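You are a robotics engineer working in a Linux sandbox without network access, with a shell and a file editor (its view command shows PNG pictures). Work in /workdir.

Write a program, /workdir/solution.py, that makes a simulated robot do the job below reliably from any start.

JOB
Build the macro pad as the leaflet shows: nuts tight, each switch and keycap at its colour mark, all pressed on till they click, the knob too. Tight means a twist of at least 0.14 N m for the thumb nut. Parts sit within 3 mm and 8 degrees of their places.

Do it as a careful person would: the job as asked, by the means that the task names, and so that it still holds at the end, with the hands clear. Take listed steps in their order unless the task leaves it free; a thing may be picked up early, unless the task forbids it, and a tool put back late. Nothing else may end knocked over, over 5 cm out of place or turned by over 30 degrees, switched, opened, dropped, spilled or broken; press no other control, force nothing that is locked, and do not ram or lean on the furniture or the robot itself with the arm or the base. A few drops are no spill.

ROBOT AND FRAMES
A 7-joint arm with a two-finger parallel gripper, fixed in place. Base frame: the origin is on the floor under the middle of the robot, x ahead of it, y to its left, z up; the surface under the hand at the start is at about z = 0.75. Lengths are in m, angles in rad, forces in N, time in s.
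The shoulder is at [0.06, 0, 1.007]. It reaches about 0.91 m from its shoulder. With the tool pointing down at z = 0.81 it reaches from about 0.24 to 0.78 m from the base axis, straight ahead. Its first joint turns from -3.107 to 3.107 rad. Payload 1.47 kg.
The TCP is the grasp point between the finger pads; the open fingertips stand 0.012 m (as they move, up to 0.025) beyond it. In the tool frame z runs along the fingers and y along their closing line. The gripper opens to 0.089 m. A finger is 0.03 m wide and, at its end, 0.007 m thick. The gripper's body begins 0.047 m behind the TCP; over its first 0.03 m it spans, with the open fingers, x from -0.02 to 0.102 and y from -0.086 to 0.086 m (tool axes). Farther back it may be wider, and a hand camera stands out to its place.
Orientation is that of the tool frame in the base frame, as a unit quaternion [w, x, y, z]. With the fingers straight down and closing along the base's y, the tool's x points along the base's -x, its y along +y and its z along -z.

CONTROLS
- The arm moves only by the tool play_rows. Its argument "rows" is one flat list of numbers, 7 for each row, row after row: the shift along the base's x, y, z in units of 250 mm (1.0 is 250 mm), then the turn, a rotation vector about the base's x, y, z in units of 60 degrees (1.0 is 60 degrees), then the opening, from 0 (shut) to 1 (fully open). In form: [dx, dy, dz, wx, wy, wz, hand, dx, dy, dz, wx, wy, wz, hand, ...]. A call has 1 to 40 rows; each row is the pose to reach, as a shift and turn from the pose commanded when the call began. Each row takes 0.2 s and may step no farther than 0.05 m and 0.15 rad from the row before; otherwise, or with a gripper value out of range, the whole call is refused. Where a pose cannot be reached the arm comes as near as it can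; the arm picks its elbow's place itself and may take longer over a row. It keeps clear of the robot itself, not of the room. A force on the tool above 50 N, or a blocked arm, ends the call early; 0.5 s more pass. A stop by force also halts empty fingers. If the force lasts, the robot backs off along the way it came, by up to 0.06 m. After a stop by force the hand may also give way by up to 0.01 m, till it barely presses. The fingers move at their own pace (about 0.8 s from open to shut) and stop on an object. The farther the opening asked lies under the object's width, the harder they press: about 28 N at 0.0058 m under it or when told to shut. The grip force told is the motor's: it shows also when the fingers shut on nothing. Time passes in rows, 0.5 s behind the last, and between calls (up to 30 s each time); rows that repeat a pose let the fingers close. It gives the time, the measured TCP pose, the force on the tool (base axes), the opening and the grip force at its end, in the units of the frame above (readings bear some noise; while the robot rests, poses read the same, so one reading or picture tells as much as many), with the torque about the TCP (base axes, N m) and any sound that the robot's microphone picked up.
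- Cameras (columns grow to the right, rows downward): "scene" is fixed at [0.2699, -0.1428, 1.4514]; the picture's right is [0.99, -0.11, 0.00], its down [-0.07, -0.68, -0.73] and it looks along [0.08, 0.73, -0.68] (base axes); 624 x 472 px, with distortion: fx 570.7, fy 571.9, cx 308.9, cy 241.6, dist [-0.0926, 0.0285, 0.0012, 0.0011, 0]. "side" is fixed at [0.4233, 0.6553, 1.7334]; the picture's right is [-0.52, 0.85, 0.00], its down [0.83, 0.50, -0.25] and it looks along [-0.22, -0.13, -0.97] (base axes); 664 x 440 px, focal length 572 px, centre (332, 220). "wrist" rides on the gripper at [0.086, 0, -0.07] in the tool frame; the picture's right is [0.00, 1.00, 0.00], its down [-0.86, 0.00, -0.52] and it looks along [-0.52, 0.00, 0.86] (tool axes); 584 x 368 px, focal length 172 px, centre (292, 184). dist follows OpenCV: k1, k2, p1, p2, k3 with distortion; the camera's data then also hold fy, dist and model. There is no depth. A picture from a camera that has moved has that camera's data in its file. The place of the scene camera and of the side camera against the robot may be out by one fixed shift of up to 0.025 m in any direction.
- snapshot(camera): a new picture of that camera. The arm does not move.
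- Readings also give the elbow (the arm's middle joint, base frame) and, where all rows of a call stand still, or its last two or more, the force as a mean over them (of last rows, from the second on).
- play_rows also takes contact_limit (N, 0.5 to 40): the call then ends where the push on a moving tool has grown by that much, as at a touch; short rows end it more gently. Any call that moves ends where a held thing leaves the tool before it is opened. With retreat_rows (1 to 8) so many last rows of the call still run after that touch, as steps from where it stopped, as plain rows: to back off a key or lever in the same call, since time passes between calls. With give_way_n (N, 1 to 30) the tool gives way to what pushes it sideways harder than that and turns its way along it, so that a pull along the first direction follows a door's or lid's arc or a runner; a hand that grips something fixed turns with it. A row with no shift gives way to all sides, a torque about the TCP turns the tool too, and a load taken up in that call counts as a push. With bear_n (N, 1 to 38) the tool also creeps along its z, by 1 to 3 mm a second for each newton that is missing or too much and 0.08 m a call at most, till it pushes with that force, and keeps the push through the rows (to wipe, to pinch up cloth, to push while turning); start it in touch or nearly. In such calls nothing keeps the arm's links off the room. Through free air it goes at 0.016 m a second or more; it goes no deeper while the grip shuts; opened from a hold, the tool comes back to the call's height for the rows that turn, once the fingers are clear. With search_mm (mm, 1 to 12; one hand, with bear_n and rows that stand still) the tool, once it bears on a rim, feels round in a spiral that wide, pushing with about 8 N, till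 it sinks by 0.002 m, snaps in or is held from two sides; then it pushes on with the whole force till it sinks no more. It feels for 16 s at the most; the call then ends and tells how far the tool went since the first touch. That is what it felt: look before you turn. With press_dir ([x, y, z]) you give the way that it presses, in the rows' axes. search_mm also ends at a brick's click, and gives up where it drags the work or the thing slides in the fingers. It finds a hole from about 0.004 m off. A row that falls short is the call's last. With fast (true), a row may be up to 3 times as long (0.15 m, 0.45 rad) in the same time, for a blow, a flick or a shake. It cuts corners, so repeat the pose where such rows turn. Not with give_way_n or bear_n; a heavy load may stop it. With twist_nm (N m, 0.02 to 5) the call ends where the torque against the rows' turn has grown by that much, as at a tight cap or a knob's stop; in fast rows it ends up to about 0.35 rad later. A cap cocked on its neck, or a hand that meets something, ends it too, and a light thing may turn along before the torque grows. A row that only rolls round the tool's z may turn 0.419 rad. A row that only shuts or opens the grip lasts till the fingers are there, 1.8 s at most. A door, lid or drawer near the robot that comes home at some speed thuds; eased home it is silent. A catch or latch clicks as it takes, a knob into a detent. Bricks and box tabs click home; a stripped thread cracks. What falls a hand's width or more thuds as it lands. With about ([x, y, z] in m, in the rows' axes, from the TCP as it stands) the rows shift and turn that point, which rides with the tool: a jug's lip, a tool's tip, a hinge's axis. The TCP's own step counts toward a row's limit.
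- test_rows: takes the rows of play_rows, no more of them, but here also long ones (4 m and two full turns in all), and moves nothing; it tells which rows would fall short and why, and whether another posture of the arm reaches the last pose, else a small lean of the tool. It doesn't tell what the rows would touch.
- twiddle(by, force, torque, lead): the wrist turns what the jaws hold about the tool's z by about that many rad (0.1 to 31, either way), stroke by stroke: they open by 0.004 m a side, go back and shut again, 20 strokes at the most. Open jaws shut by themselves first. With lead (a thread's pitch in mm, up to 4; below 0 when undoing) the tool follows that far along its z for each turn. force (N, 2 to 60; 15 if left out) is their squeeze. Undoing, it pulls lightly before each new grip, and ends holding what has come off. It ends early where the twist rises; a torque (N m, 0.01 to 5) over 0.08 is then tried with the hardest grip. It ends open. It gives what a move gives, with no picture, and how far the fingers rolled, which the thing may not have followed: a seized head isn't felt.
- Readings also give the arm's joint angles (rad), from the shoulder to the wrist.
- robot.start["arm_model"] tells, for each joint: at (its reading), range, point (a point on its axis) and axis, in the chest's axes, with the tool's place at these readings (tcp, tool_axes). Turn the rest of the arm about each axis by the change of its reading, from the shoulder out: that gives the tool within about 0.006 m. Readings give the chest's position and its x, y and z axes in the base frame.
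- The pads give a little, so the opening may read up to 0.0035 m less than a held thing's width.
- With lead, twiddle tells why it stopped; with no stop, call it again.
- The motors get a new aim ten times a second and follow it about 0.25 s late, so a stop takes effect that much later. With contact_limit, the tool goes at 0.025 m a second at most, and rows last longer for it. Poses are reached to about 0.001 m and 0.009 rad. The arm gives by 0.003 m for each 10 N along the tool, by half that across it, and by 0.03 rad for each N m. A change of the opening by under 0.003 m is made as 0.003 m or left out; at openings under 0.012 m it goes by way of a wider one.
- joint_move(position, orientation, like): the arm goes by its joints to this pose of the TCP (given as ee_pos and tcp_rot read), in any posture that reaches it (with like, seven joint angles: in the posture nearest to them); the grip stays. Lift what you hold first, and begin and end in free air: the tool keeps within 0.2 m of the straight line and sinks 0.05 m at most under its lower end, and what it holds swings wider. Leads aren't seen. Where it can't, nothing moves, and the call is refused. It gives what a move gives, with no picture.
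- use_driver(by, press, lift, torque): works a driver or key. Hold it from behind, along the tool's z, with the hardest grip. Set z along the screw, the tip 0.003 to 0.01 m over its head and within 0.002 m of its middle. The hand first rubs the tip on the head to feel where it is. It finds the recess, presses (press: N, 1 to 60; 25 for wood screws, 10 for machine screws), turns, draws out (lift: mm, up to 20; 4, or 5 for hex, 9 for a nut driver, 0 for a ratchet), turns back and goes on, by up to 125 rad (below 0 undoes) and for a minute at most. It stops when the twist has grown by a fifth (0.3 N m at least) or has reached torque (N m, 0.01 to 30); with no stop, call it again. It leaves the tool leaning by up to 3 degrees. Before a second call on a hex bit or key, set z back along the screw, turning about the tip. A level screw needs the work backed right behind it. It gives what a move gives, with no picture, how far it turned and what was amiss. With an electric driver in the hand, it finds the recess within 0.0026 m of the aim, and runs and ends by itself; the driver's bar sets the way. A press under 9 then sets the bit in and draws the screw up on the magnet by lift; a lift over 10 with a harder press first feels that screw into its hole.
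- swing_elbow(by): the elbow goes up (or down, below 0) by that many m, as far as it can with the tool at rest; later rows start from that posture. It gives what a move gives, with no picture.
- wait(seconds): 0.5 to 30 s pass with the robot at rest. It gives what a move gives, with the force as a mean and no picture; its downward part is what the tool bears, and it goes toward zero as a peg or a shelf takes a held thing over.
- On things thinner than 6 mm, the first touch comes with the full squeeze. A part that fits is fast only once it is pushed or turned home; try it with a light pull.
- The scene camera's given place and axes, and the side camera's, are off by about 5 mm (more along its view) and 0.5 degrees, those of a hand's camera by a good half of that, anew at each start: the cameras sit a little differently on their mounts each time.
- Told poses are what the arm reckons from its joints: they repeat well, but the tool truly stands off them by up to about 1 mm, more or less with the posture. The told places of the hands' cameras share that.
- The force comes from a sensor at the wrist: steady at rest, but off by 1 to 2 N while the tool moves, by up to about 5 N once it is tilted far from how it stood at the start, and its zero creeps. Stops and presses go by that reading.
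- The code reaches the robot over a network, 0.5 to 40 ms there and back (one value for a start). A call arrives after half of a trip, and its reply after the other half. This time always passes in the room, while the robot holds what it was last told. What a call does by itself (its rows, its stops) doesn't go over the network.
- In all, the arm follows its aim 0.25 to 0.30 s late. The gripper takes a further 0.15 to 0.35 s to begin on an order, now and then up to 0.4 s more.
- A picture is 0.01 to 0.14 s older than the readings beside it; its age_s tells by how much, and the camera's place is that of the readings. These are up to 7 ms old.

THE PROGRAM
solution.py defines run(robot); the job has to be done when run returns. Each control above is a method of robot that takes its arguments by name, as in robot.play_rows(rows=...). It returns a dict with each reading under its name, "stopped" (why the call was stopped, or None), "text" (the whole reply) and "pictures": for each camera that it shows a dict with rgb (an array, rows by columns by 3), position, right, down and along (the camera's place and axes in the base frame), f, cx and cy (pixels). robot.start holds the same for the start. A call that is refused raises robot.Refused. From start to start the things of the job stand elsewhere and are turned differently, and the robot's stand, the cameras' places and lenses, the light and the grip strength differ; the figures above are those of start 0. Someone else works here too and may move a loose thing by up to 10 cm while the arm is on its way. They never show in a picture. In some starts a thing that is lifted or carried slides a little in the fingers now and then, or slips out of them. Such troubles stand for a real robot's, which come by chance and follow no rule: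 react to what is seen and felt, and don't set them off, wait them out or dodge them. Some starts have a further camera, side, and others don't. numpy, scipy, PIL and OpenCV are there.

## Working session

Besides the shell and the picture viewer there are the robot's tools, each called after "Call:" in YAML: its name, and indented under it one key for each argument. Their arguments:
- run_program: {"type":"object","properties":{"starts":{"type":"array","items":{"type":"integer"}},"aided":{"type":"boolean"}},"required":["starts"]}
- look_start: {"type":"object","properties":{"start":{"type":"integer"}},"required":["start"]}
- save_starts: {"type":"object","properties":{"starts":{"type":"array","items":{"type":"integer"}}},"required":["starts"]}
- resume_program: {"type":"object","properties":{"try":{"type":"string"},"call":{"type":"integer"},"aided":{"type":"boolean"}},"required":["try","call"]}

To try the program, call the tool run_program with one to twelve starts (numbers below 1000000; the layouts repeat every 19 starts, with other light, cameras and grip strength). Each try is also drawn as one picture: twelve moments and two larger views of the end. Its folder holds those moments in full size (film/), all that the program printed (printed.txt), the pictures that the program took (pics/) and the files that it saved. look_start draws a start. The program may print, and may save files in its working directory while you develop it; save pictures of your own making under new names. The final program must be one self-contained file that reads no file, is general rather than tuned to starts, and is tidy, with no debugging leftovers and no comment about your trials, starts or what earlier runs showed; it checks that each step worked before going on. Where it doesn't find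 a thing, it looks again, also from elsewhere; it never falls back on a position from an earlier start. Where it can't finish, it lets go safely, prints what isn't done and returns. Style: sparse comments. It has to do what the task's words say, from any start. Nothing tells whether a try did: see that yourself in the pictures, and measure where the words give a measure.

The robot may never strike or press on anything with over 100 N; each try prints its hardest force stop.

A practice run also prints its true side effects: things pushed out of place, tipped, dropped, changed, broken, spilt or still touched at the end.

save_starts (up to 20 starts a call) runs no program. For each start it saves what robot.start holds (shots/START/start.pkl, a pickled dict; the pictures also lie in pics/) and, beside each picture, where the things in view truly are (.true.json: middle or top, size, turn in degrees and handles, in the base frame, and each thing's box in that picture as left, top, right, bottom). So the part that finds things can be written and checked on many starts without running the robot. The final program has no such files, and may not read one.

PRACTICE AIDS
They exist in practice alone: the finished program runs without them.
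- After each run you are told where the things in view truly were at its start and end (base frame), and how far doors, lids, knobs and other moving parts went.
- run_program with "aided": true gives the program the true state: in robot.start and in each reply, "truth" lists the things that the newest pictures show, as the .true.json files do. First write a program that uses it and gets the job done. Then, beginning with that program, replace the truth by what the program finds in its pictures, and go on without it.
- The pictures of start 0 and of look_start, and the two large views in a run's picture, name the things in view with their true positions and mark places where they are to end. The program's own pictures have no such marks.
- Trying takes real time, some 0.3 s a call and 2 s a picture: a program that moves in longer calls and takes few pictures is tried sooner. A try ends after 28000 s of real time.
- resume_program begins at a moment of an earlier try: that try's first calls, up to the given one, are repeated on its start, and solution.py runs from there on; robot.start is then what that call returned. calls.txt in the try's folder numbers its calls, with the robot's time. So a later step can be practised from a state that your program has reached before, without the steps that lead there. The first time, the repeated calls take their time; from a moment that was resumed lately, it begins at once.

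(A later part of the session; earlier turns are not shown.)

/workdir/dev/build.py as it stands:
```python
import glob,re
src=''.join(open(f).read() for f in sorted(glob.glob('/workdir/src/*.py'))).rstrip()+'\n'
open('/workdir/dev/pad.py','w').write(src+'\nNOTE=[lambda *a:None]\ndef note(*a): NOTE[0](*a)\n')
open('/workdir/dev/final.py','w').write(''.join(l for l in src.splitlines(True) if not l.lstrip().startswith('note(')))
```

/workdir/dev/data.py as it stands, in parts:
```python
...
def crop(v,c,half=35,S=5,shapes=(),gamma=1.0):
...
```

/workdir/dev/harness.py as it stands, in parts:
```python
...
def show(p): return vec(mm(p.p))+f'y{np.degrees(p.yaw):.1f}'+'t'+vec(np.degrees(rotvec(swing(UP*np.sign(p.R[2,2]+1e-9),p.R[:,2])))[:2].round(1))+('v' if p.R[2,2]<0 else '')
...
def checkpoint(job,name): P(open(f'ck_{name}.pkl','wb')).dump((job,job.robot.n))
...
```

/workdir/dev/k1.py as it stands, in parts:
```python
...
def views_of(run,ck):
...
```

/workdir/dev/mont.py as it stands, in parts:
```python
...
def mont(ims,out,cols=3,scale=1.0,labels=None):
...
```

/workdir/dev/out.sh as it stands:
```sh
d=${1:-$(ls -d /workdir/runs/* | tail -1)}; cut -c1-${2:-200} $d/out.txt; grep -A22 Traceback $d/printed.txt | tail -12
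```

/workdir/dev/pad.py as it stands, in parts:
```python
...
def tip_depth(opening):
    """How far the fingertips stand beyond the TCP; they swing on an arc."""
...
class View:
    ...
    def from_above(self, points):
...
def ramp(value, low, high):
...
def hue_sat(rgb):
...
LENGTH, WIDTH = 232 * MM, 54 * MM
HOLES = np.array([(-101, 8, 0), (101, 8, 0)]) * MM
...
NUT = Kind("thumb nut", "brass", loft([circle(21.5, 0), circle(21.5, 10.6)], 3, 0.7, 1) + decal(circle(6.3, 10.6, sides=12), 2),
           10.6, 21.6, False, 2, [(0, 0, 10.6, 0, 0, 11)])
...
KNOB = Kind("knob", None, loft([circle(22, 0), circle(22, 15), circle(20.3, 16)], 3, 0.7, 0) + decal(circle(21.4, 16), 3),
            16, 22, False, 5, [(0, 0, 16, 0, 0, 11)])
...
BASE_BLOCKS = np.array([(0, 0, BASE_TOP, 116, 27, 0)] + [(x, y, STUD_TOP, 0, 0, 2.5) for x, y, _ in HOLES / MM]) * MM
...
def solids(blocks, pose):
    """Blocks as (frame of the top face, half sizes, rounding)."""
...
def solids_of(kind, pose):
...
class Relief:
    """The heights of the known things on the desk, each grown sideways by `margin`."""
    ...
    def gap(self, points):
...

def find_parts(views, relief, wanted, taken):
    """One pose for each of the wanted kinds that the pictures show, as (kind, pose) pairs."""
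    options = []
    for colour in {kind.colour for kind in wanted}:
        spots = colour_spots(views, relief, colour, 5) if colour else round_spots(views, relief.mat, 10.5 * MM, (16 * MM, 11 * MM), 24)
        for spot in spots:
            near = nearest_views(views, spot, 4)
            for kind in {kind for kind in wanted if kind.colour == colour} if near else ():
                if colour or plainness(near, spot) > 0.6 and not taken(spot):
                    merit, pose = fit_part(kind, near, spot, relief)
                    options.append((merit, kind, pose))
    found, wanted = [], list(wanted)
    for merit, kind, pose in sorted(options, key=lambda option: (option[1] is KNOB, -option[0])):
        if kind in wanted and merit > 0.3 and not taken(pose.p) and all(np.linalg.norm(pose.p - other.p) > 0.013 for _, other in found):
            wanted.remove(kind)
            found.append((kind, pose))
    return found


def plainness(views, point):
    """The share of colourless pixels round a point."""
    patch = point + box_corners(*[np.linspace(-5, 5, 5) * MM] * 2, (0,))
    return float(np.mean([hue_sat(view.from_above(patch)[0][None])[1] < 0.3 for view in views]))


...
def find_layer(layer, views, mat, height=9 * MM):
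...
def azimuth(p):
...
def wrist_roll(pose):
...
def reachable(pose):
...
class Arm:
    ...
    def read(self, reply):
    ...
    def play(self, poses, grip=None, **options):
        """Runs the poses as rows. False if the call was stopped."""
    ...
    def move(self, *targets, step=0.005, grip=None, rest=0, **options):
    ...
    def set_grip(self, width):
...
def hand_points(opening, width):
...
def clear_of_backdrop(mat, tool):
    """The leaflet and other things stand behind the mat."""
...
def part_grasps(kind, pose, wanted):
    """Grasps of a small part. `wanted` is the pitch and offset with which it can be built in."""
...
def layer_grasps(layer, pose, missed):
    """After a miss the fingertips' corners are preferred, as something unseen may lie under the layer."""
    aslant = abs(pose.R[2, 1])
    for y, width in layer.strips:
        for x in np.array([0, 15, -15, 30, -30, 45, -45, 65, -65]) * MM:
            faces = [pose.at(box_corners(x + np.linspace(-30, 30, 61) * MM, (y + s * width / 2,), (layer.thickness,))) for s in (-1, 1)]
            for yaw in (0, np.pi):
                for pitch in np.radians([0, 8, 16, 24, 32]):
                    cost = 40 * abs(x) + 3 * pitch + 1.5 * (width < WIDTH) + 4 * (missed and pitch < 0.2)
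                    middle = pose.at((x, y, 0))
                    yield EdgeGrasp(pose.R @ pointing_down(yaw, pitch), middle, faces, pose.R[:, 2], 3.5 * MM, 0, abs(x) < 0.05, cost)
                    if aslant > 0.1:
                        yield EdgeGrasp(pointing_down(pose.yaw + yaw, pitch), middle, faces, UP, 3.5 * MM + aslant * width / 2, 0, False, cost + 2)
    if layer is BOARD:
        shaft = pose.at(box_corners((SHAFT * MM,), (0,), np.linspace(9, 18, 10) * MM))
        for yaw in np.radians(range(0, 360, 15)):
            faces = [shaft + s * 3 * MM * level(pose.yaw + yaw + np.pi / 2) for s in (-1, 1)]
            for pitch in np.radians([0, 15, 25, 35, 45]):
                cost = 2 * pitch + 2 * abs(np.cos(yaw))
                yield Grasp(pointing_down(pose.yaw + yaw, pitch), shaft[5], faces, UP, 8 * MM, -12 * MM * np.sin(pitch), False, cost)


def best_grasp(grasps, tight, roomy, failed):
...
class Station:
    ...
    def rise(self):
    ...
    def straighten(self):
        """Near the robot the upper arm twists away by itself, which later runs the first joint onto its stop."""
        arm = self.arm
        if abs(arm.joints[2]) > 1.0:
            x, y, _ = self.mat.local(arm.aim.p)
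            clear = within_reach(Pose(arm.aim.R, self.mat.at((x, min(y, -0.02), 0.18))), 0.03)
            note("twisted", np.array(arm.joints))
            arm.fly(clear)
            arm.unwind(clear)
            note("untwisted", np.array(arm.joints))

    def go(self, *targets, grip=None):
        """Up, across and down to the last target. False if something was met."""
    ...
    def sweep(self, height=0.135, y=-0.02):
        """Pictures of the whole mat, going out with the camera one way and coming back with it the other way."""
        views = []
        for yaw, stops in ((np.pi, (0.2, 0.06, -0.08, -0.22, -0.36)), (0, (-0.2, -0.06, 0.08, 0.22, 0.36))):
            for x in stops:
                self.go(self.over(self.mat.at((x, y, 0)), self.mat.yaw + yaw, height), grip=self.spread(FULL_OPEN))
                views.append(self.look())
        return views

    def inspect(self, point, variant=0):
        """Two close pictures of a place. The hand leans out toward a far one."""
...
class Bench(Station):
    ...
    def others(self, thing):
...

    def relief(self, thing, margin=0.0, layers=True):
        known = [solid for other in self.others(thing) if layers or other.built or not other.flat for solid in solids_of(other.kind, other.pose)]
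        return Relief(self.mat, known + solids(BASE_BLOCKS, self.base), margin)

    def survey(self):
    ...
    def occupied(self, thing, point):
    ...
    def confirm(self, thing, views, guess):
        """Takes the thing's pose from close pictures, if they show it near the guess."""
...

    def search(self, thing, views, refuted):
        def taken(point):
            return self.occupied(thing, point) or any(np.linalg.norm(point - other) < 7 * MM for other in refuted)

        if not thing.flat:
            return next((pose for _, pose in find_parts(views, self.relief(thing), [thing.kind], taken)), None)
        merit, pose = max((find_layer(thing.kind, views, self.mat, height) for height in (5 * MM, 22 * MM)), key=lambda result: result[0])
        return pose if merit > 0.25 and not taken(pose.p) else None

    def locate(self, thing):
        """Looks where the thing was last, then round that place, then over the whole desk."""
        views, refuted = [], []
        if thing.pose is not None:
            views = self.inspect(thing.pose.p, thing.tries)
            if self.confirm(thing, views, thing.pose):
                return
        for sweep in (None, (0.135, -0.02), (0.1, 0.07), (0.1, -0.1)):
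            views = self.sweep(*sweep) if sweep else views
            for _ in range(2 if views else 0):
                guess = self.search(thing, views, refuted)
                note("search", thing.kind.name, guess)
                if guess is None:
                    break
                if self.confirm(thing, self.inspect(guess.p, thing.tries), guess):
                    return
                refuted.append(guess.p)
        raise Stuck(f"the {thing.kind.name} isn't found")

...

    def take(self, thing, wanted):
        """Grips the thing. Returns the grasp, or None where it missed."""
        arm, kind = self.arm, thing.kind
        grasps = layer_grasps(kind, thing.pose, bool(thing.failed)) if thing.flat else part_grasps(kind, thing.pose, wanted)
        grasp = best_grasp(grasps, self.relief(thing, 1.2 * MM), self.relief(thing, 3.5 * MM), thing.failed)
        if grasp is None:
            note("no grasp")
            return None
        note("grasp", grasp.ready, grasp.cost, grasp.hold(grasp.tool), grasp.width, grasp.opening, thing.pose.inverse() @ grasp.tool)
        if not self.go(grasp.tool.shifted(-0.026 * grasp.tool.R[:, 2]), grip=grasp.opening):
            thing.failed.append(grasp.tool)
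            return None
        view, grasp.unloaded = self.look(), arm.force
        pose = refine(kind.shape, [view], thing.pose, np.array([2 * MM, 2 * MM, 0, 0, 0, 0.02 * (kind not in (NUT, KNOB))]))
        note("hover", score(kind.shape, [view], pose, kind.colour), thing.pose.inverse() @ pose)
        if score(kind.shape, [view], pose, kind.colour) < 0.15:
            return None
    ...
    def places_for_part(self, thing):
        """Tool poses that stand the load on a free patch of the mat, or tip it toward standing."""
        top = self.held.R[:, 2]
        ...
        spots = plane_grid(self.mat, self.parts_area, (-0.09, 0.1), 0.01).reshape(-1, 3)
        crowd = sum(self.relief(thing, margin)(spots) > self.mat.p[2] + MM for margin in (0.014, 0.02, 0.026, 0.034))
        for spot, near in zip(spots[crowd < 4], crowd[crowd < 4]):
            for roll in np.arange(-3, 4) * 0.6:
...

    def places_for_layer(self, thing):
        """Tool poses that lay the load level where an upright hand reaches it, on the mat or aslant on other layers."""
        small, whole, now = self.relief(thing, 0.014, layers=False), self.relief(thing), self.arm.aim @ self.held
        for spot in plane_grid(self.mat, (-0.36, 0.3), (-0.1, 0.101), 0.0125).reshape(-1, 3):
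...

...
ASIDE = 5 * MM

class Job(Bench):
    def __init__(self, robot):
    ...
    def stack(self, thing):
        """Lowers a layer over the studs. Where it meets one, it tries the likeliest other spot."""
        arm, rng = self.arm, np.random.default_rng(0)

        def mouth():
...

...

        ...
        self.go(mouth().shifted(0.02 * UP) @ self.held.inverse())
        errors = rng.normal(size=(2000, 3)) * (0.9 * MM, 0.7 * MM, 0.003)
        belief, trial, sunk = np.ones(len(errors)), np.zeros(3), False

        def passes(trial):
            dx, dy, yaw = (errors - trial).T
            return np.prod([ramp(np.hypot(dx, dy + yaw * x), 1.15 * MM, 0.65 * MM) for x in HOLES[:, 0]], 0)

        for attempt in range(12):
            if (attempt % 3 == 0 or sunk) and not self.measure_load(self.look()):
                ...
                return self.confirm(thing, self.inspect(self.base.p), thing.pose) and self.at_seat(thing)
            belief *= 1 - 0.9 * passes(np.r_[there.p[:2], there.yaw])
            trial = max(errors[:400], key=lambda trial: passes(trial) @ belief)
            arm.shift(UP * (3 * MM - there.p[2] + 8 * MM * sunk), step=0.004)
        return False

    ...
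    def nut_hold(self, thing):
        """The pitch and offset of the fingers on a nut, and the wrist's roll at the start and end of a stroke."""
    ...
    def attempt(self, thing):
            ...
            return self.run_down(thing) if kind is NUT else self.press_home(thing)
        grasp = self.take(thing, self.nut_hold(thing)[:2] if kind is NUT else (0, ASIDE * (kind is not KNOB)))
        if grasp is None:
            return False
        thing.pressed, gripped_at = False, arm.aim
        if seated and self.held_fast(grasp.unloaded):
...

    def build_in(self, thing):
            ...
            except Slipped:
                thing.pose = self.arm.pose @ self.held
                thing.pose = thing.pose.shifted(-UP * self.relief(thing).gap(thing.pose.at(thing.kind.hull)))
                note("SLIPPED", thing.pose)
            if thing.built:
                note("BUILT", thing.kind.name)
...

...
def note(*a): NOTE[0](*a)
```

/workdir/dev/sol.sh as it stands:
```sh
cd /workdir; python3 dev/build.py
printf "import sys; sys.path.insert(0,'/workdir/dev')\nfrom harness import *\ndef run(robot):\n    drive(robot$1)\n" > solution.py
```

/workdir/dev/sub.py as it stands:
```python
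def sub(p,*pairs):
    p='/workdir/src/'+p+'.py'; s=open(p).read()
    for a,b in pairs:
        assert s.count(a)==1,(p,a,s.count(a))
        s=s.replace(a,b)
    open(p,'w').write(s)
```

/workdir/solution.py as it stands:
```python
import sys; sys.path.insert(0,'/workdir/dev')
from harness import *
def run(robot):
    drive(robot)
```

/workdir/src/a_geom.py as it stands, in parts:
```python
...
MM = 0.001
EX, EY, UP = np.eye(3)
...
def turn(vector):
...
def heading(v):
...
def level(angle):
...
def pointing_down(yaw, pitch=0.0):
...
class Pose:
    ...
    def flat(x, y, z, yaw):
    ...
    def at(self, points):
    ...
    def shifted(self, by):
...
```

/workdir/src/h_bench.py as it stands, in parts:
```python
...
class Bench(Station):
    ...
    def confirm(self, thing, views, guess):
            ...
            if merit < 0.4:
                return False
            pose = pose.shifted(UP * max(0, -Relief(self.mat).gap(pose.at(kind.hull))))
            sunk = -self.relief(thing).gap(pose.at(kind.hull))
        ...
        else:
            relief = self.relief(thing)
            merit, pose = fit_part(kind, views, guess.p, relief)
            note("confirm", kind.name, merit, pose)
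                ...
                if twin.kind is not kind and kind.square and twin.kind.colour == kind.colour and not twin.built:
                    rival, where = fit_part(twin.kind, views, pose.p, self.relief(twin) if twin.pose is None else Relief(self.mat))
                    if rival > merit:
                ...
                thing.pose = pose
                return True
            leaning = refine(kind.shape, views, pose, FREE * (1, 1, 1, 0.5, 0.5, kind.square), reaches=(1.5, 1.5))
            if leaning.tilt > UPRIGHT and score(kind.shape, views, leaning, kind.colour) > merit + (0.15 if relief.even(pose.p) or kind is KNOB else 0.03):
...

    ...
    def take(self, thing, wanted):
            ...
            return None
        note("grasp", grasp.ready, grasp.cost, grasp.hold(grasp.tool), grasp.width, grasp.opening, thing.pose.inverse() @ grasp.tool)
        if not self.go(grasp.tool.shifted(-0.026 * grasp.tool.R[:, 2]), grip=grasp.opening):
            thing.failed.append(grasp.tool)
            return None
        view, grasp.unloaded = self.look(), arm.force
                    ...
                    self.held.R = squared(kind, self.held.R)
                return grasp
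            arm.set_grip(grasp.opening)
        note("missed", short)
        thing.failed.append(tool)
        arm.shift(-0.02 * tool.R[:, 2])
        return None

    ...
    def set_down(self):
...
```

```bash
cd /workdir; sed -n 1,81p src/a_geom.py | head -30; python3 - <<'E'
import sys; sys.path.insert(0,'dev')
from sub import sub
sub('e_parts',
('''def find_parts(views, relief, wanted, taken):
    """One pose for each of the wanted kinds that the pictures show, as (kind, pose) pairs."""
    options = []
    for colour in {kind.colour for kind in wanted}:''','''def find_parts(views, relief, wanted, taken):
    """A pose for each entry of the wanted kinds that the pictures show, as (kind, pose) pairs, the likeliest first."""
    options = []
    for colour in {kind.colour for kind in wanted}:'''),
("plainness(near, spot) > 0.6 and","plainness(near[0], spot) > 0.6 and"),
("if kind in wanted and merit > 0.3 and","if kind in wanted and merit > 0.25 and"),
('''def plainness(views, point):''','''def plainness(view, point):'''),
('''    return float(np.mean([hue_sat(view.from_above(patch)[0][None])[1] < 0.3 for view in views]))''',
 '''    return float(np.mean(hue_sat(view.from_above(patch)[0][None])[1] < 0.3))'''),
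)
sub('f_grasp',
("cost = 40 * abs(x) + 3 * pitch + 1.5 * (width < WIDTH) + 4 * (missed and pitch < 0.2)",
 "cost = 40 * abs(x) + 3 * pitch + 1.5 * (width < WIDTH) + 4 * (missed and pitch < 0.2) + (yaw == 0)"),
)
sub('h_bench',
('''    def relief(self, thing, margin=0.0, layers=True):
        known = [solid for other in self.others(thing) if layers or other.built or not other.flat for solid in solids_of(other.kind, other.pose)]
        return Relief(self.mat, known + solids(BASE_BLOCKS, self.base), margin)
''','''    def relief(self, thing, margin=0.0, counts=lambda loose: True):
        known = [solid for other in self.others(thing) if other.built or counts(other) for solid in solids_of(other.kind, other.pose)]
        return Relief(self.mat, known + solids(BASE_BLOCKS, self.base), margin)

    def crowding(self, thing, spots):
        """How closely other things stand round the spots, from 0 to 4."""
        return sum(self.relief(thing, margin)(spots) > self.mat.p[2] + MM for margin in (0.014, 0.02, 0.026, 0.034))
'''),
("self.relief(thing, 0.014, layers=False)","self.relief(thing, 0.014, lambda loose: not loose.flat)"),
("        crowd = sum(self.relief(thing, margin)(spots) > self.mat.p[2] + MM for margin in (0.014, 0.02, 0.026, 0.034))\n","        crowd = self.crowding(thing, spots)\n"),
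('''    def search(self, thing, views, refuted):
        def taken(point):
            return self.occupied(thing, point) or any(np.linalg.norm(point - other) < 7 * MM for other in refuted)

        if not thing.flat:
            return next((pose for _, pose in find_parts(views, self.relief(thing), [thing.kind], taken)), None)
        merit, pose = max((find_layer(thing.kind, views, self.mat, height) for height in (5 * MM, 22 * MM)), key=lambda result: result[0])
        return pose if merit > 0.25 and not taken(pose.p) else None
''','''    def guesses(self, thing, views):
        if not thing.flat:
            return [pose for _, pose in find_parts(views, self.relief(thing), [thing.kind] * 4, lambda point: self.occupied(thing, point))]
        results = sorted((find_layer(thing.kind, views, self.mat, height) for height in (5 * MM, 22 * MM)), key=lambda result: -result[0])
        return [pose for merit, pose in results if merit > 0.25]
'''),
('''        views, refuted = [], []
''','''        views = []
'''),
('''        for sweep in (None, (0.135, -0.02), (0.1, 0.07), (0.1, -0.1)):
            views = self.sweep(*sweep) if sweep else views
            for _ in range(2 if views else 0):
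                guess = self.search(thing, views, refuted)
                note("search", thing.kind.name, guess)
                if guess is None:
                    break
                if self.confirm(thing, self.inspect(guess.p, thing.tries), guess):
                    return
                refuted.append(guess.p)
''','''        for variant, sweep in enumerate((None, (0.135, -0.02), (0.1, -0.1), (0.1, 0.07)), thing.tries):
            views = self.sweep(*sweep) if sweep else views
            for guess in self.guesses(thing, views) if views else ():
                note("search", thing.kind.name, guess)
                if self.confirm(thing, self.inspect(guess.p, variant), guess):
                    return
'''),
('''    def take(self, thing, wanted):''','''    def pushes(self, thing):
        """Ways to push a part with the back of the shut fingers, as (cost, tool at the start, shift)."""
        middle, points, hand = thing.pose.p, thing.pose.at(thing.kind.shape.points), hand_points(0, 0)
        tight, fixed = self.relief(thing, 1.5 * MM), self.relief(thing, 1.5 * MM, lambda loose: False)
        ways = np.array([level(angle) for angle in np.radians(range(0, 360, 15))])
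        for way, crowd in zip(ways, self.crowding(thing, middle + 0.02 * ways)):
            behind = middle + way * (((points - middle) @ way).min() - 0.016) + UP * (points[:, 2].min() + 3 * MM + tip_depth(0) - middle[2])
            for yaw in heading(way) + np.array([0.5, -0.5]) * np.pi:
                for aside in np.array([0, 8, -8]) * MM:
                    tool = Pose(pointing_down(yaw), behind + aside * level(yaw))
                    moving = np.r_[tool.at(hand), middle + 0.6 * (points - middle)]
                    if (reachable(tool) and clear_of_backdrop(self.mat, tool) and tight.gap(tool.at(hand)) > 0
                            and all(fixed.gap(moving + way * gone) > 0 for gone in (0.008, 0.016, 0.024))):
                        yield crowd + 60 * abs(aside) + 0.1 * abs(wrist_roll(tool)) + 5 * np.linalg.norm(middle + 0.02 * way - self.mat.p), tool, 0.024 * way

    def nudge(self, thing):
        """Pushes a hemmed-in part toward free room."""
        _, tool, shift = min(self.pushes(thing), key=lambda push: push[0], default=(0, None, None))
        note("nudge", tool, shift)
        if tool is None or not self.go(tool, grip=0):
            return
        neighbours = [other for other in self.others(thing) if not other.built and np.linalg.norm(other.pose.p - thing.pose.p) < 0.05]
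        self.arm.shift(shift, step=0.003, contact_limit=4)
        thing.pose, thing.failed = thing.pose.shifted(0.85 * (self.arm.pose.p - tool.p)), []
        self.arm.shift(-0.2 * shift)
        for other in neighbours:
            self.locate(other)

    def take(self, thing, wanted):'''),
('''        if grasp is None:
            note("no grasp")
            return None
''','''        if grasp is None or (len(thing.failed) > 3 and not thing.flat):
            note("no grasp")
            if not thing.flat:
                self.nudge(thing)
            thing.failed = []
            return None
'''),
("        thing.pose, thing.failed = thing.pose.shifted(0.85 * (self.arm.pose.p - tool.p)), []\n","        thing.pose = thing.pose.shifted(0.85 * (self.arm.pose.p - tool.p))\n"),
)
sub('i_job',
('''        errors = rng.normal(size=(2000, 3)) * (0.9 * MM, 0.7 * MM, 0.003)
        belief, trial, sunk = np.ones(len(errors)), np.zeros(3), False

        def passes(trial):
            dx, dy, yaw = (errors - trial).T
            return np.prod([ramp(np.hypot(dx, dy + yaw * x), 1.15 * MM, 0.65 * MM) for x in HOLES[:, 0]], 0)

''','''        misses, trial, sunk = [], np.zeros(3), False
'''),
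('''            belief *= 1 - 0.9 * passes(np.r_[there.p[:2], there.yaw])
            trial = max(errors[:400], key=lambda trial: passes(trial) @ belief)
''','''            misses.append(there)
            trial = likeliest_spot(misses)
'''),
("        arm, rng = self.arm, np.random.default_rng(0)\n","        arm = self.arm\n"),
('''class Job(Bench):''','''def likeliest_spot(misses):
    """The shift (x, y, yaw) at which a layer may pass the studs. A miss that went deeper than others was on their chamfers."""
    errors = np.random.default_rng(0).normal(size=(2000, 3)) * (1.1 * MM, 0.8 * MM, 0.003)

    def passes(spot, play=0.0):
        dx, dy, yaw = (errors - spot).T
        return np.prod([ramp(np.hypot(dx, dy + yaw * x) - play, 1.15 * MM, 0.65 * MM) for x in HOLES[:, 0]], 0)

    belief, highest = np.ones(len(errors)), max(miss.p[2] for miss in misses)
    for miss in misses:
        spot = np.r_[miss.p[:2], miss.yaw]
        belief *= 1 - 0.9 * passes(spot)
        if miss.p[2] < highest - 0.8 * MM:
            belief *= 0.25 + passes(spot, 0.8 * MM)
    return max(errors[:400], key=lambda spot: passes(spot) @ belief)


class Job(Bench):'''),
)
E
bash dev/sol.sh ",resume='035_start128/ck_152.pkl',until=5"; cd dev; cat > y4.py <<'E'
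from harness import *
def P_(x,y,z,w): return Pose.flat(x*MM,y*MM,z*MM,np.radians(w))
for T in ([(0.9,0.3,0.1,-.1),(-.8,.5,1.5,-.1),(.9,-.4,.1,-.1),(-.3,-.1,1.4,-.1),(-.6,-.1,1.3,.5),(0.8,1,-.1,0)],[(-.3,.3,2.9,.1),(.9,-.1,2.4,-.3),(-.3,-.7,2.6,.2),(1,.4,.7,.1),(-1.1,.2,2.8,0),(1,-.4,1.2,-.1)]):
    for n in range(1,len(T)+1): print(n, likeliest_spot([P_(*t) for t in T[:n]])*1000)
E
python3 y4.py
```

```text
"""Builds the macro pad: three layers on the base, two nuts, six switches, six keycaps, the knob."""
import copy
from contextlib import suppress

import cv2
import numpy as np
from scipy.optimize import least_squares
from scipy.spatial.transform import Rotation

MM = 0.001
EX, EY, UP = np.eye(3)


# ---------------------------------------------------------------- geometry

def turn(vector):
    return Rotation.from_rotvec(vector).as_matrix()


def rotvec(R):
    return Rotation.from_matrix(R).as_rotvec()


def unit(v):
    return v / np.maximum(np.linalg.norm(v, axis=-1, keepdims=True), 1e-12)


def wrap(angle, period=2 * np.pi):
    return (angle + period / 2) % period - period / 2

1 [-0.56 -0.06  0.25]
2 [ 0.18 -0.38  0.09]
3 [ 0.09 -0.3  -0.24]
4 [0.54 0.75 0.66]
5 [0.54 0.75 0.66]
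6 [1.54 0.23 0.32]
1 [ 0.72 -0.24  0.12]
2 [-0.32 -0.51 -0.27]
3 [0.87 0.68 0.23]
4 [ 0.94 -0.53  0.49]
5 [ 0.94 -0.53  0.49]
6 [ 0.59  0.85 -1.43]
```

Call:
resume_program:
  try: "035_start128"
  call: 152

```text
start 128: the program ran to its end; ended at 583 s after 225 calls; force stops 0; side effects: none; picture: runs/036_start128/film.png
truly, at the start (base frame, m): circuit board middle [0.2, 0.644, 0.772], turned 159.0 degrees; spacer frame middle [0.119, 0.472, 0.766], turned -45.0 degrees; switch plate middle [0.18, 0.534, 0.765], turned -45.0 degrees; thumb nut middle [0.527, 0.307, 0.761], turned -136.0 degrees; thumb nut middle [0.601, 0.235, 0.761], turned 173.0 degrees; red key switch middle [0.422, 0.287, 0.764], turned -131.0 degrees; orange key switch middle [0.312, 0.445, 0.764], turned -180.0 degrees; yellow key switch middle [0.475, 0.219, 0.764], turned -43.0 degrees; green key switch middle [0.349, 0.39, 0.764], turned 168.0 degrees; blue key switch middle [0.442, 0.265, 0.764], turned -45.0 degrees; purple key switch middle [0.398, 0.34, 0.764], turned 24.0 degrees; red keycap middle [0.303, 0.341, 0.761], turned -179.0 degrees; orange keycap middle [0.368, 0.202, 0.761], turned -144.0 degrees; yellow keycap middle [0.322, 0.287, 0.761], turned -45.0 degrees; green keycap middle [0.414, 0.178, 0.761], turned -14.0 degrees; blue keycap middle [0.226, 0.376, 0.761], turned 17.0 degrees
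truly, at the end (base frame, m): circuit board middle [0.424, 0.41, 0.779], turned -45.0 degrees; spacer frame middle [0.424, 0.41, 0.774], turned -45.0 degrees; switch plate middle [0.424, 0.41, 0.776], turned -45.0 degrees; thumb nut middle [0.358, 0.487, 0.783], turned -109.0 degrees; thumb nut middle [0.501, 0.344, 0.783], turned -6.0 degrees; red key switch middle [0.422, 0.287, 0.764], turned -131.0 degrees; orange key switch middle [0.312, 0.445, 0.764], turned -180.0 degrees; yellow key switch middle [0.475, 0.219, 0.764], turned -43.0 degrees; green key switch middle [0.349, 0.39, 0.764], turned 168.0 degrees; blue key switch middle [0.442, 0.265, 0.764], turned -45.0 degrees; purple key switch middle [0.398, 0.34, 0.764], turned 24.0 degrees; red keycap middle [0.303, 0.341, 0.761], turned -179.0 degrees; orange keycap middle [0.368, 0.203, 0.761], turned -144.0 degrees; yellow keycap middle [0.322, 0.287, 0.761], turned -45.0 degrees; green keycap middle [0.414, 0.178, 0.761], turned -14.0 degrees; blue keycap middle [0.226, 0.376, 0.761], turned 17.0 degrees
```

```bash
cd /workdir; bash dev/out.sh runs/036_start128 140 | head -24; grep -n "def sub\|def crop" -A12 dev/data.py | head -40; cat dev/t11.py | head -40
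```

```text
-- thumb nut call 152 0s
156/2 confirm thumb nut 0.76 [507.7 298 760.6]y118.6t[-4.7 6.1]
156/2 no grasp
156/2 nudge [500.7 271.8 781.3]y-15.0t[0 0]v [6.2 23.2 0]mm
165/4 confirm thumb nut 0.59 [532.3 313.7 760.5]y58.5t[-2.3 10.3]
-- thumb nut call 165 14s
169/6 confirm thumb nut 0.44 [512.5 317.2 768.8]y-154.7t[-28.5 -26.2]
169/6 search thumb nut [512 318 769.1]y29.2t[41.5 33.5]
173/8 confirm thumb nut 0.47 [512.1 317.5 769.1]y0.0t[0 0]
173/8 grasp False 8.54 0.53 21.2m 31.2m [3.1 -3.1 24.4]y-45.0t[-6.1 -6.1]v
176/9 hover 0.35 [-0 0.5 0]y0.0t[0 0]
178/9 gripped 21.2m 23.60 [0.4 -0.6 4] -2.9m
181/10 in hand 0.73 [2.3 0.1 3.2]y0.0t[-0 0]
181/10 set down [516.3 270.7 785.7]y30.7t[4.5 -7.6]v
-- thumb nut call 188 42s
192/12 confirm thumb nut 0.84 [512.4 267.2 760.2]y0.0t[0 0]
192/12 grasp True 0.0m 0.62 21.5m 31.5m [0 0 22]y90.0t[0 0]v
195/13 hover 0.84 [-0.2 -0.1 0]y0.0t[0 0]
197/13 gripped 21.2m 24.20 [0.2 -0.3 0.1] -0.4m
202/14 pad 0.62 0.45 [0 -0 0]y0.1t[0 0]
202/14 in hand 0.74 [-0.1 -0 -0.2]y-0.0t[0 -0]
206/14 nut on 1.7m [-0.2 -0.5 -0.6]
207/14 pushed 1.7m [-2.7 -0.7 1.1]
209/14 turned 2.6m [-2.7 1.9 -0.1]
33:def crop(v,c,half=35,S=5,shapes=(),gamma=1.0):
34-    u=v.project(np.array(c)); x0,y0=(u-half).round().astype(int)
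35-    big=np.pad(v.rgb,((300,300),(300,300),(0,0)))
36-    if not(-300<x0<584+300-2*half and -300<y0<368+300-2*half): return np.zeros((2*half*S,2*half*S,3),np.uint8)
37-    im=cv2.resize(np.clip(255*(big[y0+300:y0+300+2*half,x0+300:x0+300+2*half]*1.2/255)**gamma,0,255).astype(np.uint8),None,fx=S,fy=S,interpolation=cv2.INTER_CUBIC)
38-    for sh,pose in shapes:
39-        uv,n,w,o=(a[0] for a in sh.seen(v,pose.R[None],pose.p[None]))
40-        for p,k in zip(uv[w>0],o[w>0]): cv2.circle(im,tuple(int(t) for t in ((p-[x0,y0]+0.5)*S).round()),1,(0,255,255) if k else (255,0,255),-1)
41-    return im
from data import *
from harness import *
class R: start=pickle.load(open('../shots/12/start.pkl','rb'))
for i in [int(a) for a in sys.argv[1:]]:
    mat,V,m,g=ready(i); V=V[:10]; job=Job(R); job.mat=fit_mat(V,mat); job.get_bearings=lambda:V
    job.survey(); print('S',i,job.parts_area)
    for t in job.things:
        if t.pose is None: continue
        t0=time.time(); k=t.kind; wanted=job.nut_hold(t)[:2] if k is NUT else (0,ASIDE*(k is not KNOB))
        gr=best_grasp(layer_grasps(k,t.pose,False) if t.flat else part_grasps(k,t.pose,wanted),job.relief(t,0.0012),job.relief(t,0.0035),[])
        if gr is None: print('   ',k.name,'NONE')
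        elif t.flat or not gr.ready or k is NUT: print('   ',k.name,f'tilt {np.degrees(t.pose.tilt):.0f}',gr.ready,f'{gr.cost:.1f} h{gr.hold(gr.tool):.2f} w{gr.width*1000:.0f}/{gr.opening*1000:.0f}',show(t.pose.inverse()@gr.tool),f'sp{spare_reach(gr.tool)*1000:.0f} {time.time()-t0:.1f}s',job.nut_hold(t) if k is NUT else '')
        t.pose=job.base@t.seat; t.built=True
```

```bash
cd /workdir/dev; cat > y1.py <<'E'
from k1 import *
job,V=views_of('036_start128',165)
ims=[crop(V[i],(.52,.315,.761),half=60,S=4,gamma=0.6) for i in (2,3,4,5,6,7)]
mont(ims,'/workdir/v/m.png',3,0.8,list(range(6)))
E
python3 y1.py; sed -n 155,166p ../runs/036_start128/calls.txt | cut -c1-200
```

```text
155 233.6 s play_rows
156 233.6 s snapshot
157 236.1 s play_rows
158 238.9 s play_rows
159 241.2 s play_rows
160 242.0 s play_rows
161 243.4 s play_rows
162 244.6 s play_rows
163 244.6 s snapshot
164 248.2 s play_rows
165 248.2 s snapshot
166 249.6 s play_rows
```

View /workdir/v/m.png

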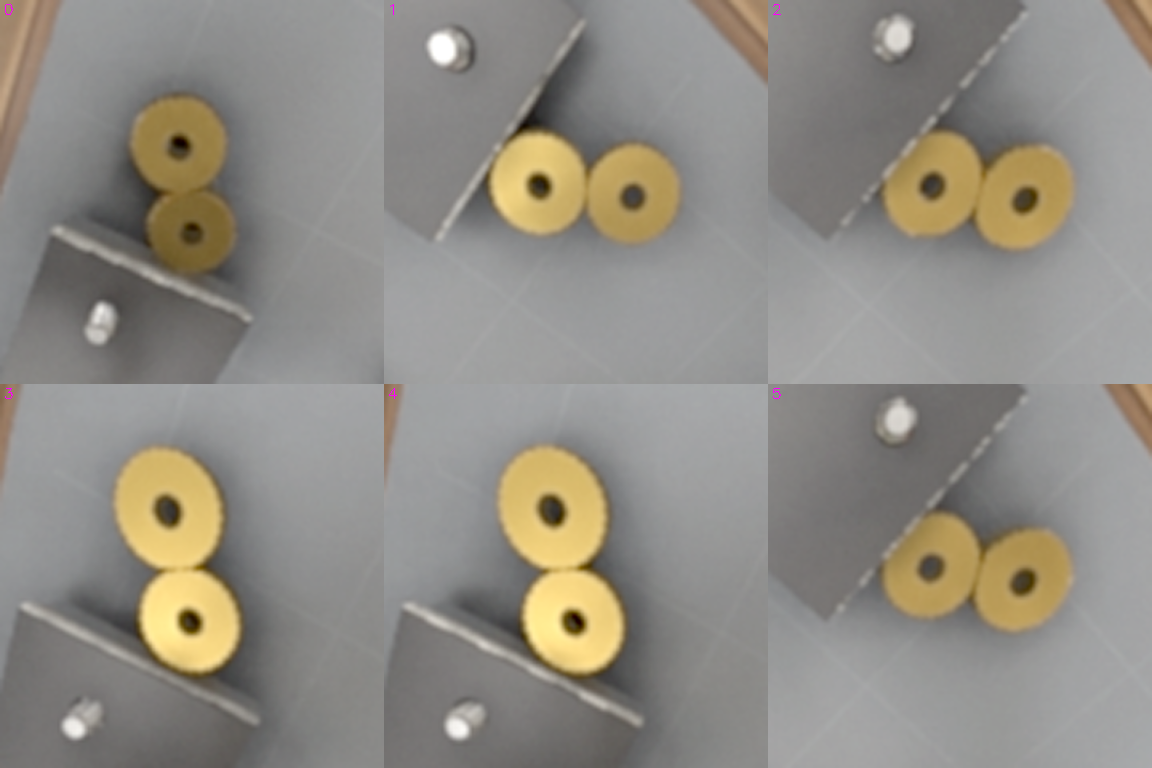

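```bash
cd /workdir; python3 - <<'E'
import sys; sys.path.insert(0,'dev')
from sub import sub
s=open('src/h_bench.py').read()
a=s.index('    def nudge(self, thing):'); b=s.index('        note("grasp", grasp.ready')
s=s[:a]+'''    def make_room(self, thing):
        """Sets a loose neighbour of a hemmed-in part aside, or else pushes the part toward free room."""
        neighbours = [other for other in self.others(thing) if not other.built and np.linalg.norm(other.pose.p - thing.pose.p) < 0.04]
        for other in sorted(neighbours, key=lambda other: np.linalg.norm(other.pose.p - thing.pose.p)):
            self.locate(other)
            grasp = self.choose_grasp(other)
            if grasp and self.take(other, grasp):
                self.set_down()
                return
        _, tool, shift = min(self.pushes(thing), key=lambda push: push[0], default=(0, None, None))
        note("nudge", tool, shift)
        if tool and self.go(tool, grip=0):
            self.arm.shift(shift, step=0.003, contact_limit=4)
            thing.pose = thing.pose.shifted(0.85 * (self.arm.pose.p - tool.p))
            self.arm.shift(-0.2 * shift)
            for other in neighbours:
                self.locate(other)

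    def choose_grasp(self, thing, wanted=(0, 0)):
        grasps = layer_grasps(thing.kind, thing.pose, bool(thing.failed)) if thing.flat else part_grasps(thing.kind, thing.pose, wanted)
        return best_grasp(grasps, self.relief(thing, 1.2 * MM), self.relief(thing, 3.5 * MM), thing.failed)

    def take(self, thing, grasp):
        """Grips the thing. False where it missed."""
        arm, kind = self.arm, thing.kind
'''+s[b:]
open('src/h_bench.py','w').write(s)
sub('h_bench',
('''            thing.failed.append(grasp.tool)
            return None''','''            thing.failed.append(grasp.tool)
            return False'''),
('''< 0.15:
            return None''','''< 0.15:
            return False'''),
("                return grasp\n","                return True\n"),
('''        arm.shift(-0.02 * tool.R[:, 2])
        return None''','''        arm.shift(-0.02 * tool.R[:, 2])
        return False'''),
('''            relief = self.relief(thing)
            merit, pose = fit_part''','''            relief = self.relief(thing, -2 * MM)
            merit, pose = fit_part'''),
("self.relief(twin) if twin.pose is None","self.relief(twin, -2 * MM) if twin.pose is None"),
("find_parts(views, self.relief(thing), [thing.kind] * 4","find_parts(views, self.relief(thing, -2 * MM), [thing.kind] * 4"),
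)
sub('i_job',
('''        grasp = self.take(thing, self.nut_hold(thing)[:2] if kind is NUT else (0, ASIDE * (kind is not KNOB)))
        if grasp is None:
            return False
''','''        grasp = self.choose_grasp(thing, self.nut_hold(thing)[:2] if kind is NUT else (0, ASIDE * (kind is not KNOB)))
        if not (thing.flat or seated) and (grasp is None or len(thing.failed) > 3):
            note("no grasp")
            thing.failed = []
            self.make_room(thing)
            return False
        if grasp is None or not self.take(thing, grasp):
            return False
'''),
('''                thing.pose = self.arm.pose @ self.held
                thing.pose = thing.pose.shifted(-UP * self.relief(thing).gap(thing.pose.at(thing.kind.hull)))
                note("SLIPPED", thing.pose)
''','''                lost, pose = self.load, self.arm.pose @ self.held
                lost.pose = pose.shifted(-UP * self.relief(lost).gap(pose.at(lost.kind.hull)))
                note("SLIPPED", lost.pose)
'''),
)
E
cat >> dev/harness.py <<'E'
def drop(job,thing,pitch,spot,height,yaw=0.0,side=0.0):
    """dev: lets a part fall, tipped"""
    job.locate(thing); g=job.choose_grasp(thing,(0,-0.005)); assert job.take(thing,g); job.rise()
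    p=job.mat.at((*spot,height)); R=pointing_down(azimuth(p)+yaw,pitch)@turn(EX*side)
    job.go(Pose(R,p-R@job.held.p)); job.arm.move(Pose(R,p-R@job.held.p),rest=2)
    thing.pose=job.arm.pose@job.held; job.arm.set_grip(0.05); job.arm.play([job.arm.aim]*5); job.arm.shift(0.03*UP)
    thing.pose=thing.pose.shifted(-UP*job.relief(thing).gap(thing.pose.at(thing.kind.hull))); print('DROPPED',thing.kind.name)
E
bash dev/sol.sh ",resume='035_start128/ck_152.pkl',until=4"; sed -n '/^def pointing_down/,/^$/p' src/a_geom.py; ls runs/035_start130/ck*|tr '\n' ' '; grep -e '^--' runs/035_start130/out.txt | tr '\n' ';'
```

```text
def pointing_down(yaw, pitch=0.0):
    return turn(UP * yaw) @ np.diag([1.0, -1.0, -1.0]) @ turn(EY * pitch)

runs/035_start130/ck_103.pkl runs/035_start130/ck_155.pkl runs/035_start130/ck_237.pkl runs/035_start130/ck_319.pkl runs/035_start130/ck_349.pkl runs/035_start130/ck_36.pkl runs/035_start130/ck_379.pkl runs/035_start130/ck_408.pkl runs/035_start130/ck_437.pkl runs/035_start130/ck_471.pkl runs/035_start130/ck_502.pkl runs/035_start130/ck_524.pkl runs/035_start130/ck_545.pkl runs/035_start130/ck_568.pkl runs/035_start130/ck_591.pkl runs/035_start130/ck_614.pkl runs/035_start130/ck_636.pkl runs/035_start130/ck_658.pkl runs/035_start130/ck_70.pkl -- circuit board call 36 78s;-- spacer call 70 102s;-- switch plate call 103 122s;-- thumb nut call 155 161s;-- thumb nut call 237 268s;-- red switch call 319 391s;-- orange switch call 349 436s;-- yellow switch call 379 482s;-- green switch call 408 538s;-- blue switch call 437 594s;-- purple switch call 471 653s;-- red keycap call 502 706s;-- orange keycap call 524 730s;-- yellow keycap call 545 756s;-- green keycap call 568 781s;-- blue keycap call 591 809s;-- purple keycap call 614 833s;-- purple keycap call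 636 854s;-- knob call 658 877s;
```

Call:
resume_program:
  try: "035_start128"
  call: 152

```text
start 128: the program ran to its end; ended at 393 s after 103 calls; force stops 0; side effects: none; picture: runs/037_start128/film.png
truly, at the start (base frame, m): circuit board middle [0.2, 0.644, 0.772], turned 159.0 degrees; spacer frame middle [0.119, 0.472, 0.766], turned -45.0 degrees; switch plate middle [0.18, 0.534, 0.765], turned -45.0 degrees; thumb nut middle [0.527, 0.307, 0.761], turned -136.0 degrees; thumb nut middle [0.601, 0.235, 0.761], turned 173.0 degrees; red key switch middle [0.422, 0.287, 0.764], turned -131.0 degrees; orange key switch middle [0.312, 0.445, 0.764], turned -180.0 degrees; yellow key switch middle [0.475, 0.219, 0.764], turned -43.0 degrees; green key switch middle [0.349, 0.39, 0.764], turned 168.0 degrees; blue key switch middle [0.442, 0.265, 0.764], turned -45.0 degrees; purple key switch middle [0.398, 0.34, 0.764], turned 24.0 degrees; red keycap middle [0.303, 0.341, 0.761], turned -179.0 degrees; orange keycap middle [0.368, 0.202, 0.761], turned -144.0 degrees; yellow keycap middle [0.322, 0.287, 0.761], turned -45.0 degrees; green keycap middle [0.414, 0.178, 0.761], turned -14.0 degrees; blue keycap middle [0.226, 0.376, 0.761], turned 17.0 degrees
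truly, at the end (base frame, m): circuit board middle [0.424, 0.41, 0.779], turned -45.0 degrees; spacer frame middle [0.425, 0.409, 0.774], turned -45.0 degrees; switch plate middle [0.424, 0.41, 0.777], turned -45.0 degrees; thumb nut middle [0.558, 0.283, 0.761], turned -128.0 degrees; thumb nut middle [0.501, 0.344, 0.783], turned -114.0 degrees; red key switch middle [0.422, 0.287, 0.764], turned -131.0 degrees; orange key switch middle [0.312, 0.445, 0.764], turned -180.0 degrees; yellow key switch middle [0.475, 0.219, 0.764], turned -43.0 degrees; green key switch middle [0.349, 0.39, 0.764], turned 168.0 degrees; blue key switch middle [0.442, 0.265, 0.764], turned -45.0 degrees; purple key switch middle [0.398, 0.34, 0.764], turned 24.0 degrees; red keycap middle [0.303, 0.341, 0.761], turned -179.0 degrees; orange keycap middle [0.368, 0.202, 0.761], turned -144.0 degrees; yellow keycap middle [0.322, 0.287, 0.761], turned -45.0 degrees; green keycap middle [0.414, 0.178, 0.761], turned -14.0 degrees; blue keycap middle [0.226, 0.376, 0.761], turned 17.0 degrees
```

```bash
cd /workdir; bash dev/out.sh runs/037_start128 140 | head -20
```

```text
-- thumb nut call 152 0s
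156/2 confirm thumb nut 0.74 [507.9 297.8 760.7]y57.3t[-4.9 6.2]
156/2 no grasp
160/4 confirm thumb nut 0.77 [527.4 308.5 760.5]y0.0t[0 0]
160/4 grasp False 8.24 0.27 21.5m 27.5m [7.7 2.1 27.3]y15.0t[0 0]v
163/5 hover 0.68 [-0.4 -0.6 0]y0.0t[0 0]
165/5 gripped 22.0m 23.80 [-0.1 -0.1 0.3] 0.3m
167/6 in hand 0.57 [-0.1 0.1 -0]y-0.0t[-0 0]
167/6 set down [564.6 288.2 788.2]y29.7t[0.1 -0.1]v
-- thumb nut call 173 19s
177/8 confirm thumb nut 0.82 [508.1 298.2 761]y0.0t[0 0]
177/8 grasp True 0.0m 0.62 21.2m 31.2m [-0 -0 22]y135.0t[0 0]v
180/9 hover 0.80 [0.2 -0.5 0]y0.0t[0 0]
182/9 gripped 22.0m 24.10 [-0.2 -0.4 0.1] 0.2m
187/10 pad 0.64 0.44 [0.3 -0.3 0]y-0.1t[0 0]
187/10 in hand 0.85 [0.2 0.1 0.1]y-0.0t[0 0]
191/10 nut on 2.0m [0.1 0.2 0.3]
192/10 pushed 2.0m [0.4 2.4 2.1]
194/10 turned 3.2m [-2.4 2.1 0.8]
195/10 pull [-1.5 2.9 -2.4]
```

```bash
cd /workdir; python3 - <<'E'
s=open('dev/harness.py').read()
s=s[:s.index('def drop(')]+'''def drop(job,thing,p0,pitch,height):
    """dev: lets a part fall, tipped"""
    job.locate(thing); g=job.choose_grasp(thing,(p0,0))
    if not job.take(thing,g): return
    job.rise(); p=thing.pose.p.copy(); p[2]=job.mat.p[2]+height; R=pointing_down(azimuth(p),pitch)
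    job.go(Pose(R,p-R@job.held.p+0.02*UP)); job.arm.move(Pose(R,p-R@job.held.p),rest=2,contact_limit=5)
    thing.pose=job.arm.pose@job.held; job.arm.set_grip(0.05); job.arm.play([job.arm.aim]*5); job.arm.shift(0.04*UP)
    thing.pose=thing.pose.shifted(-UP*job.relief(thing).gap(thing.pose.at(thing.kind.hull))); print('DROPPED',thing.kind.name,show(thing.pose))
def topple(*specs):
    def hook(job):
        for i,p0,pitch,h in specs: drop(job,job.things[i],p0,pitch,h)
        checkpoint(job,job.robot.n); print('CK',job.robot.n)
    return hook
'''
open('dev/harness.py','w').write(s)
E
bash dev/sol.sh ",resume='035_start130/ck_471.pkl',hook=topple((10,-0.2,1.2,0.035),(11,-0.3,1.3,0.04),(12,-0.3,1.4,0.06),(13,-0.3,1.4,0.04),(17,-0.2,1.3,0.035))"
```

```text
(no output)
```

Call:
resume_program:
  try: "035_start130"
  call: 471

```text
start 130: the program ran to its end; ended at 1213 s after 279 calls; force stops 0; side effects: none; picture: runs/038_start130/film.png
truly, at the start (base frame, m): circuit board middle [0.111, 0.779, 0.771], turned 104.0 degrees; spacer frame middle [0.013, 0.578, 0.766], turned -45.0 degrees; switch plate middle [0.078, 0.63, 0.765], turned 140.0 degrees; thumb nut middle [0.5, 0.411, 0.76], turned 41.0 degrees; thumb nut middle [0.479, 0.355, 0.761], turned -45.0 degrees; red key switch middle [0.301, 0.407, 0.764], turned -45.0 degrees; orange key switch middle [0.177, 0.524, 0.764], turned -20.0 degrees; yellow key switch middle [0.412, 0.377, 0.764], turned 178.0 degrees; green key switch middle [0.203, 0.456, 0.764], turned 170.0 degrees; blue key switch middle [0.336, 0.371, 0.764], turned -45.0 degrees; purple key switch middle [0.265, 0.442, 0.764], turned -45.0 degrees; red keycap middle [0.146, 0.421, 0.761], turned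 52.0 degrees; orange keycap middle [0.275, 0.286, 0.761], turned 143.0 degrees; yellow keycap middle [0.162, 0.371, 0.761], turned 76.0 degrees; green keycap middle [0.319, 0.302, 0.761], turned 28.0 degrees; blue keycap middle [0.103, 0.436, 0.761], turned 47.0 degrees
truly, at the end (base frame, m): circuit board middle [0.318, 0.518, 0.779], turned -46.0 degrees; spacer frame middle [0.319, 0.517, 0.774], turned -46.0 degrees; switch plate middle [0.318, 0.518, 0.776], turned -46.0 degrees; thumb nut middle [0.253, 0.595, 0.783], turned 95.0 degrees; thumb nut middle [0.395, 0.451, 0.783], turned 10.0 degrees; red key switch middle [0.268, 0.569, 0.78], turned 44.0 degrees; orange key switch middle [0.283, 0.553, 0.78], turned 134.0 degrees; yellow key switch middle [0.299, 0.537, 0.78], turned -46.0 degrees; green key switch middle [0.315, 0.521, 0.78], turned -46.0 degrees; blue key switch middle [0.33, 0.505, 0.78], turned -46.0 degrees; purple key switch middle [0.346, 0.489, 0.78], turned -136.0 degrees; red keycap middle [0.134, 0.386, 0.758], turned -115.0 degrees; orange keycap middle [-0.016, 0.162, 0.051], turned 169.0 degrees; yellow keycap middle [0.049, 0.162, 0.051], turned -21.0 degrees; green keycap middle [0.319, 0.302, 0.761], turned 28.0 degrees; blue keycap middle [0.103, 0.437, 0.761], turned 47.0 degrees
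```

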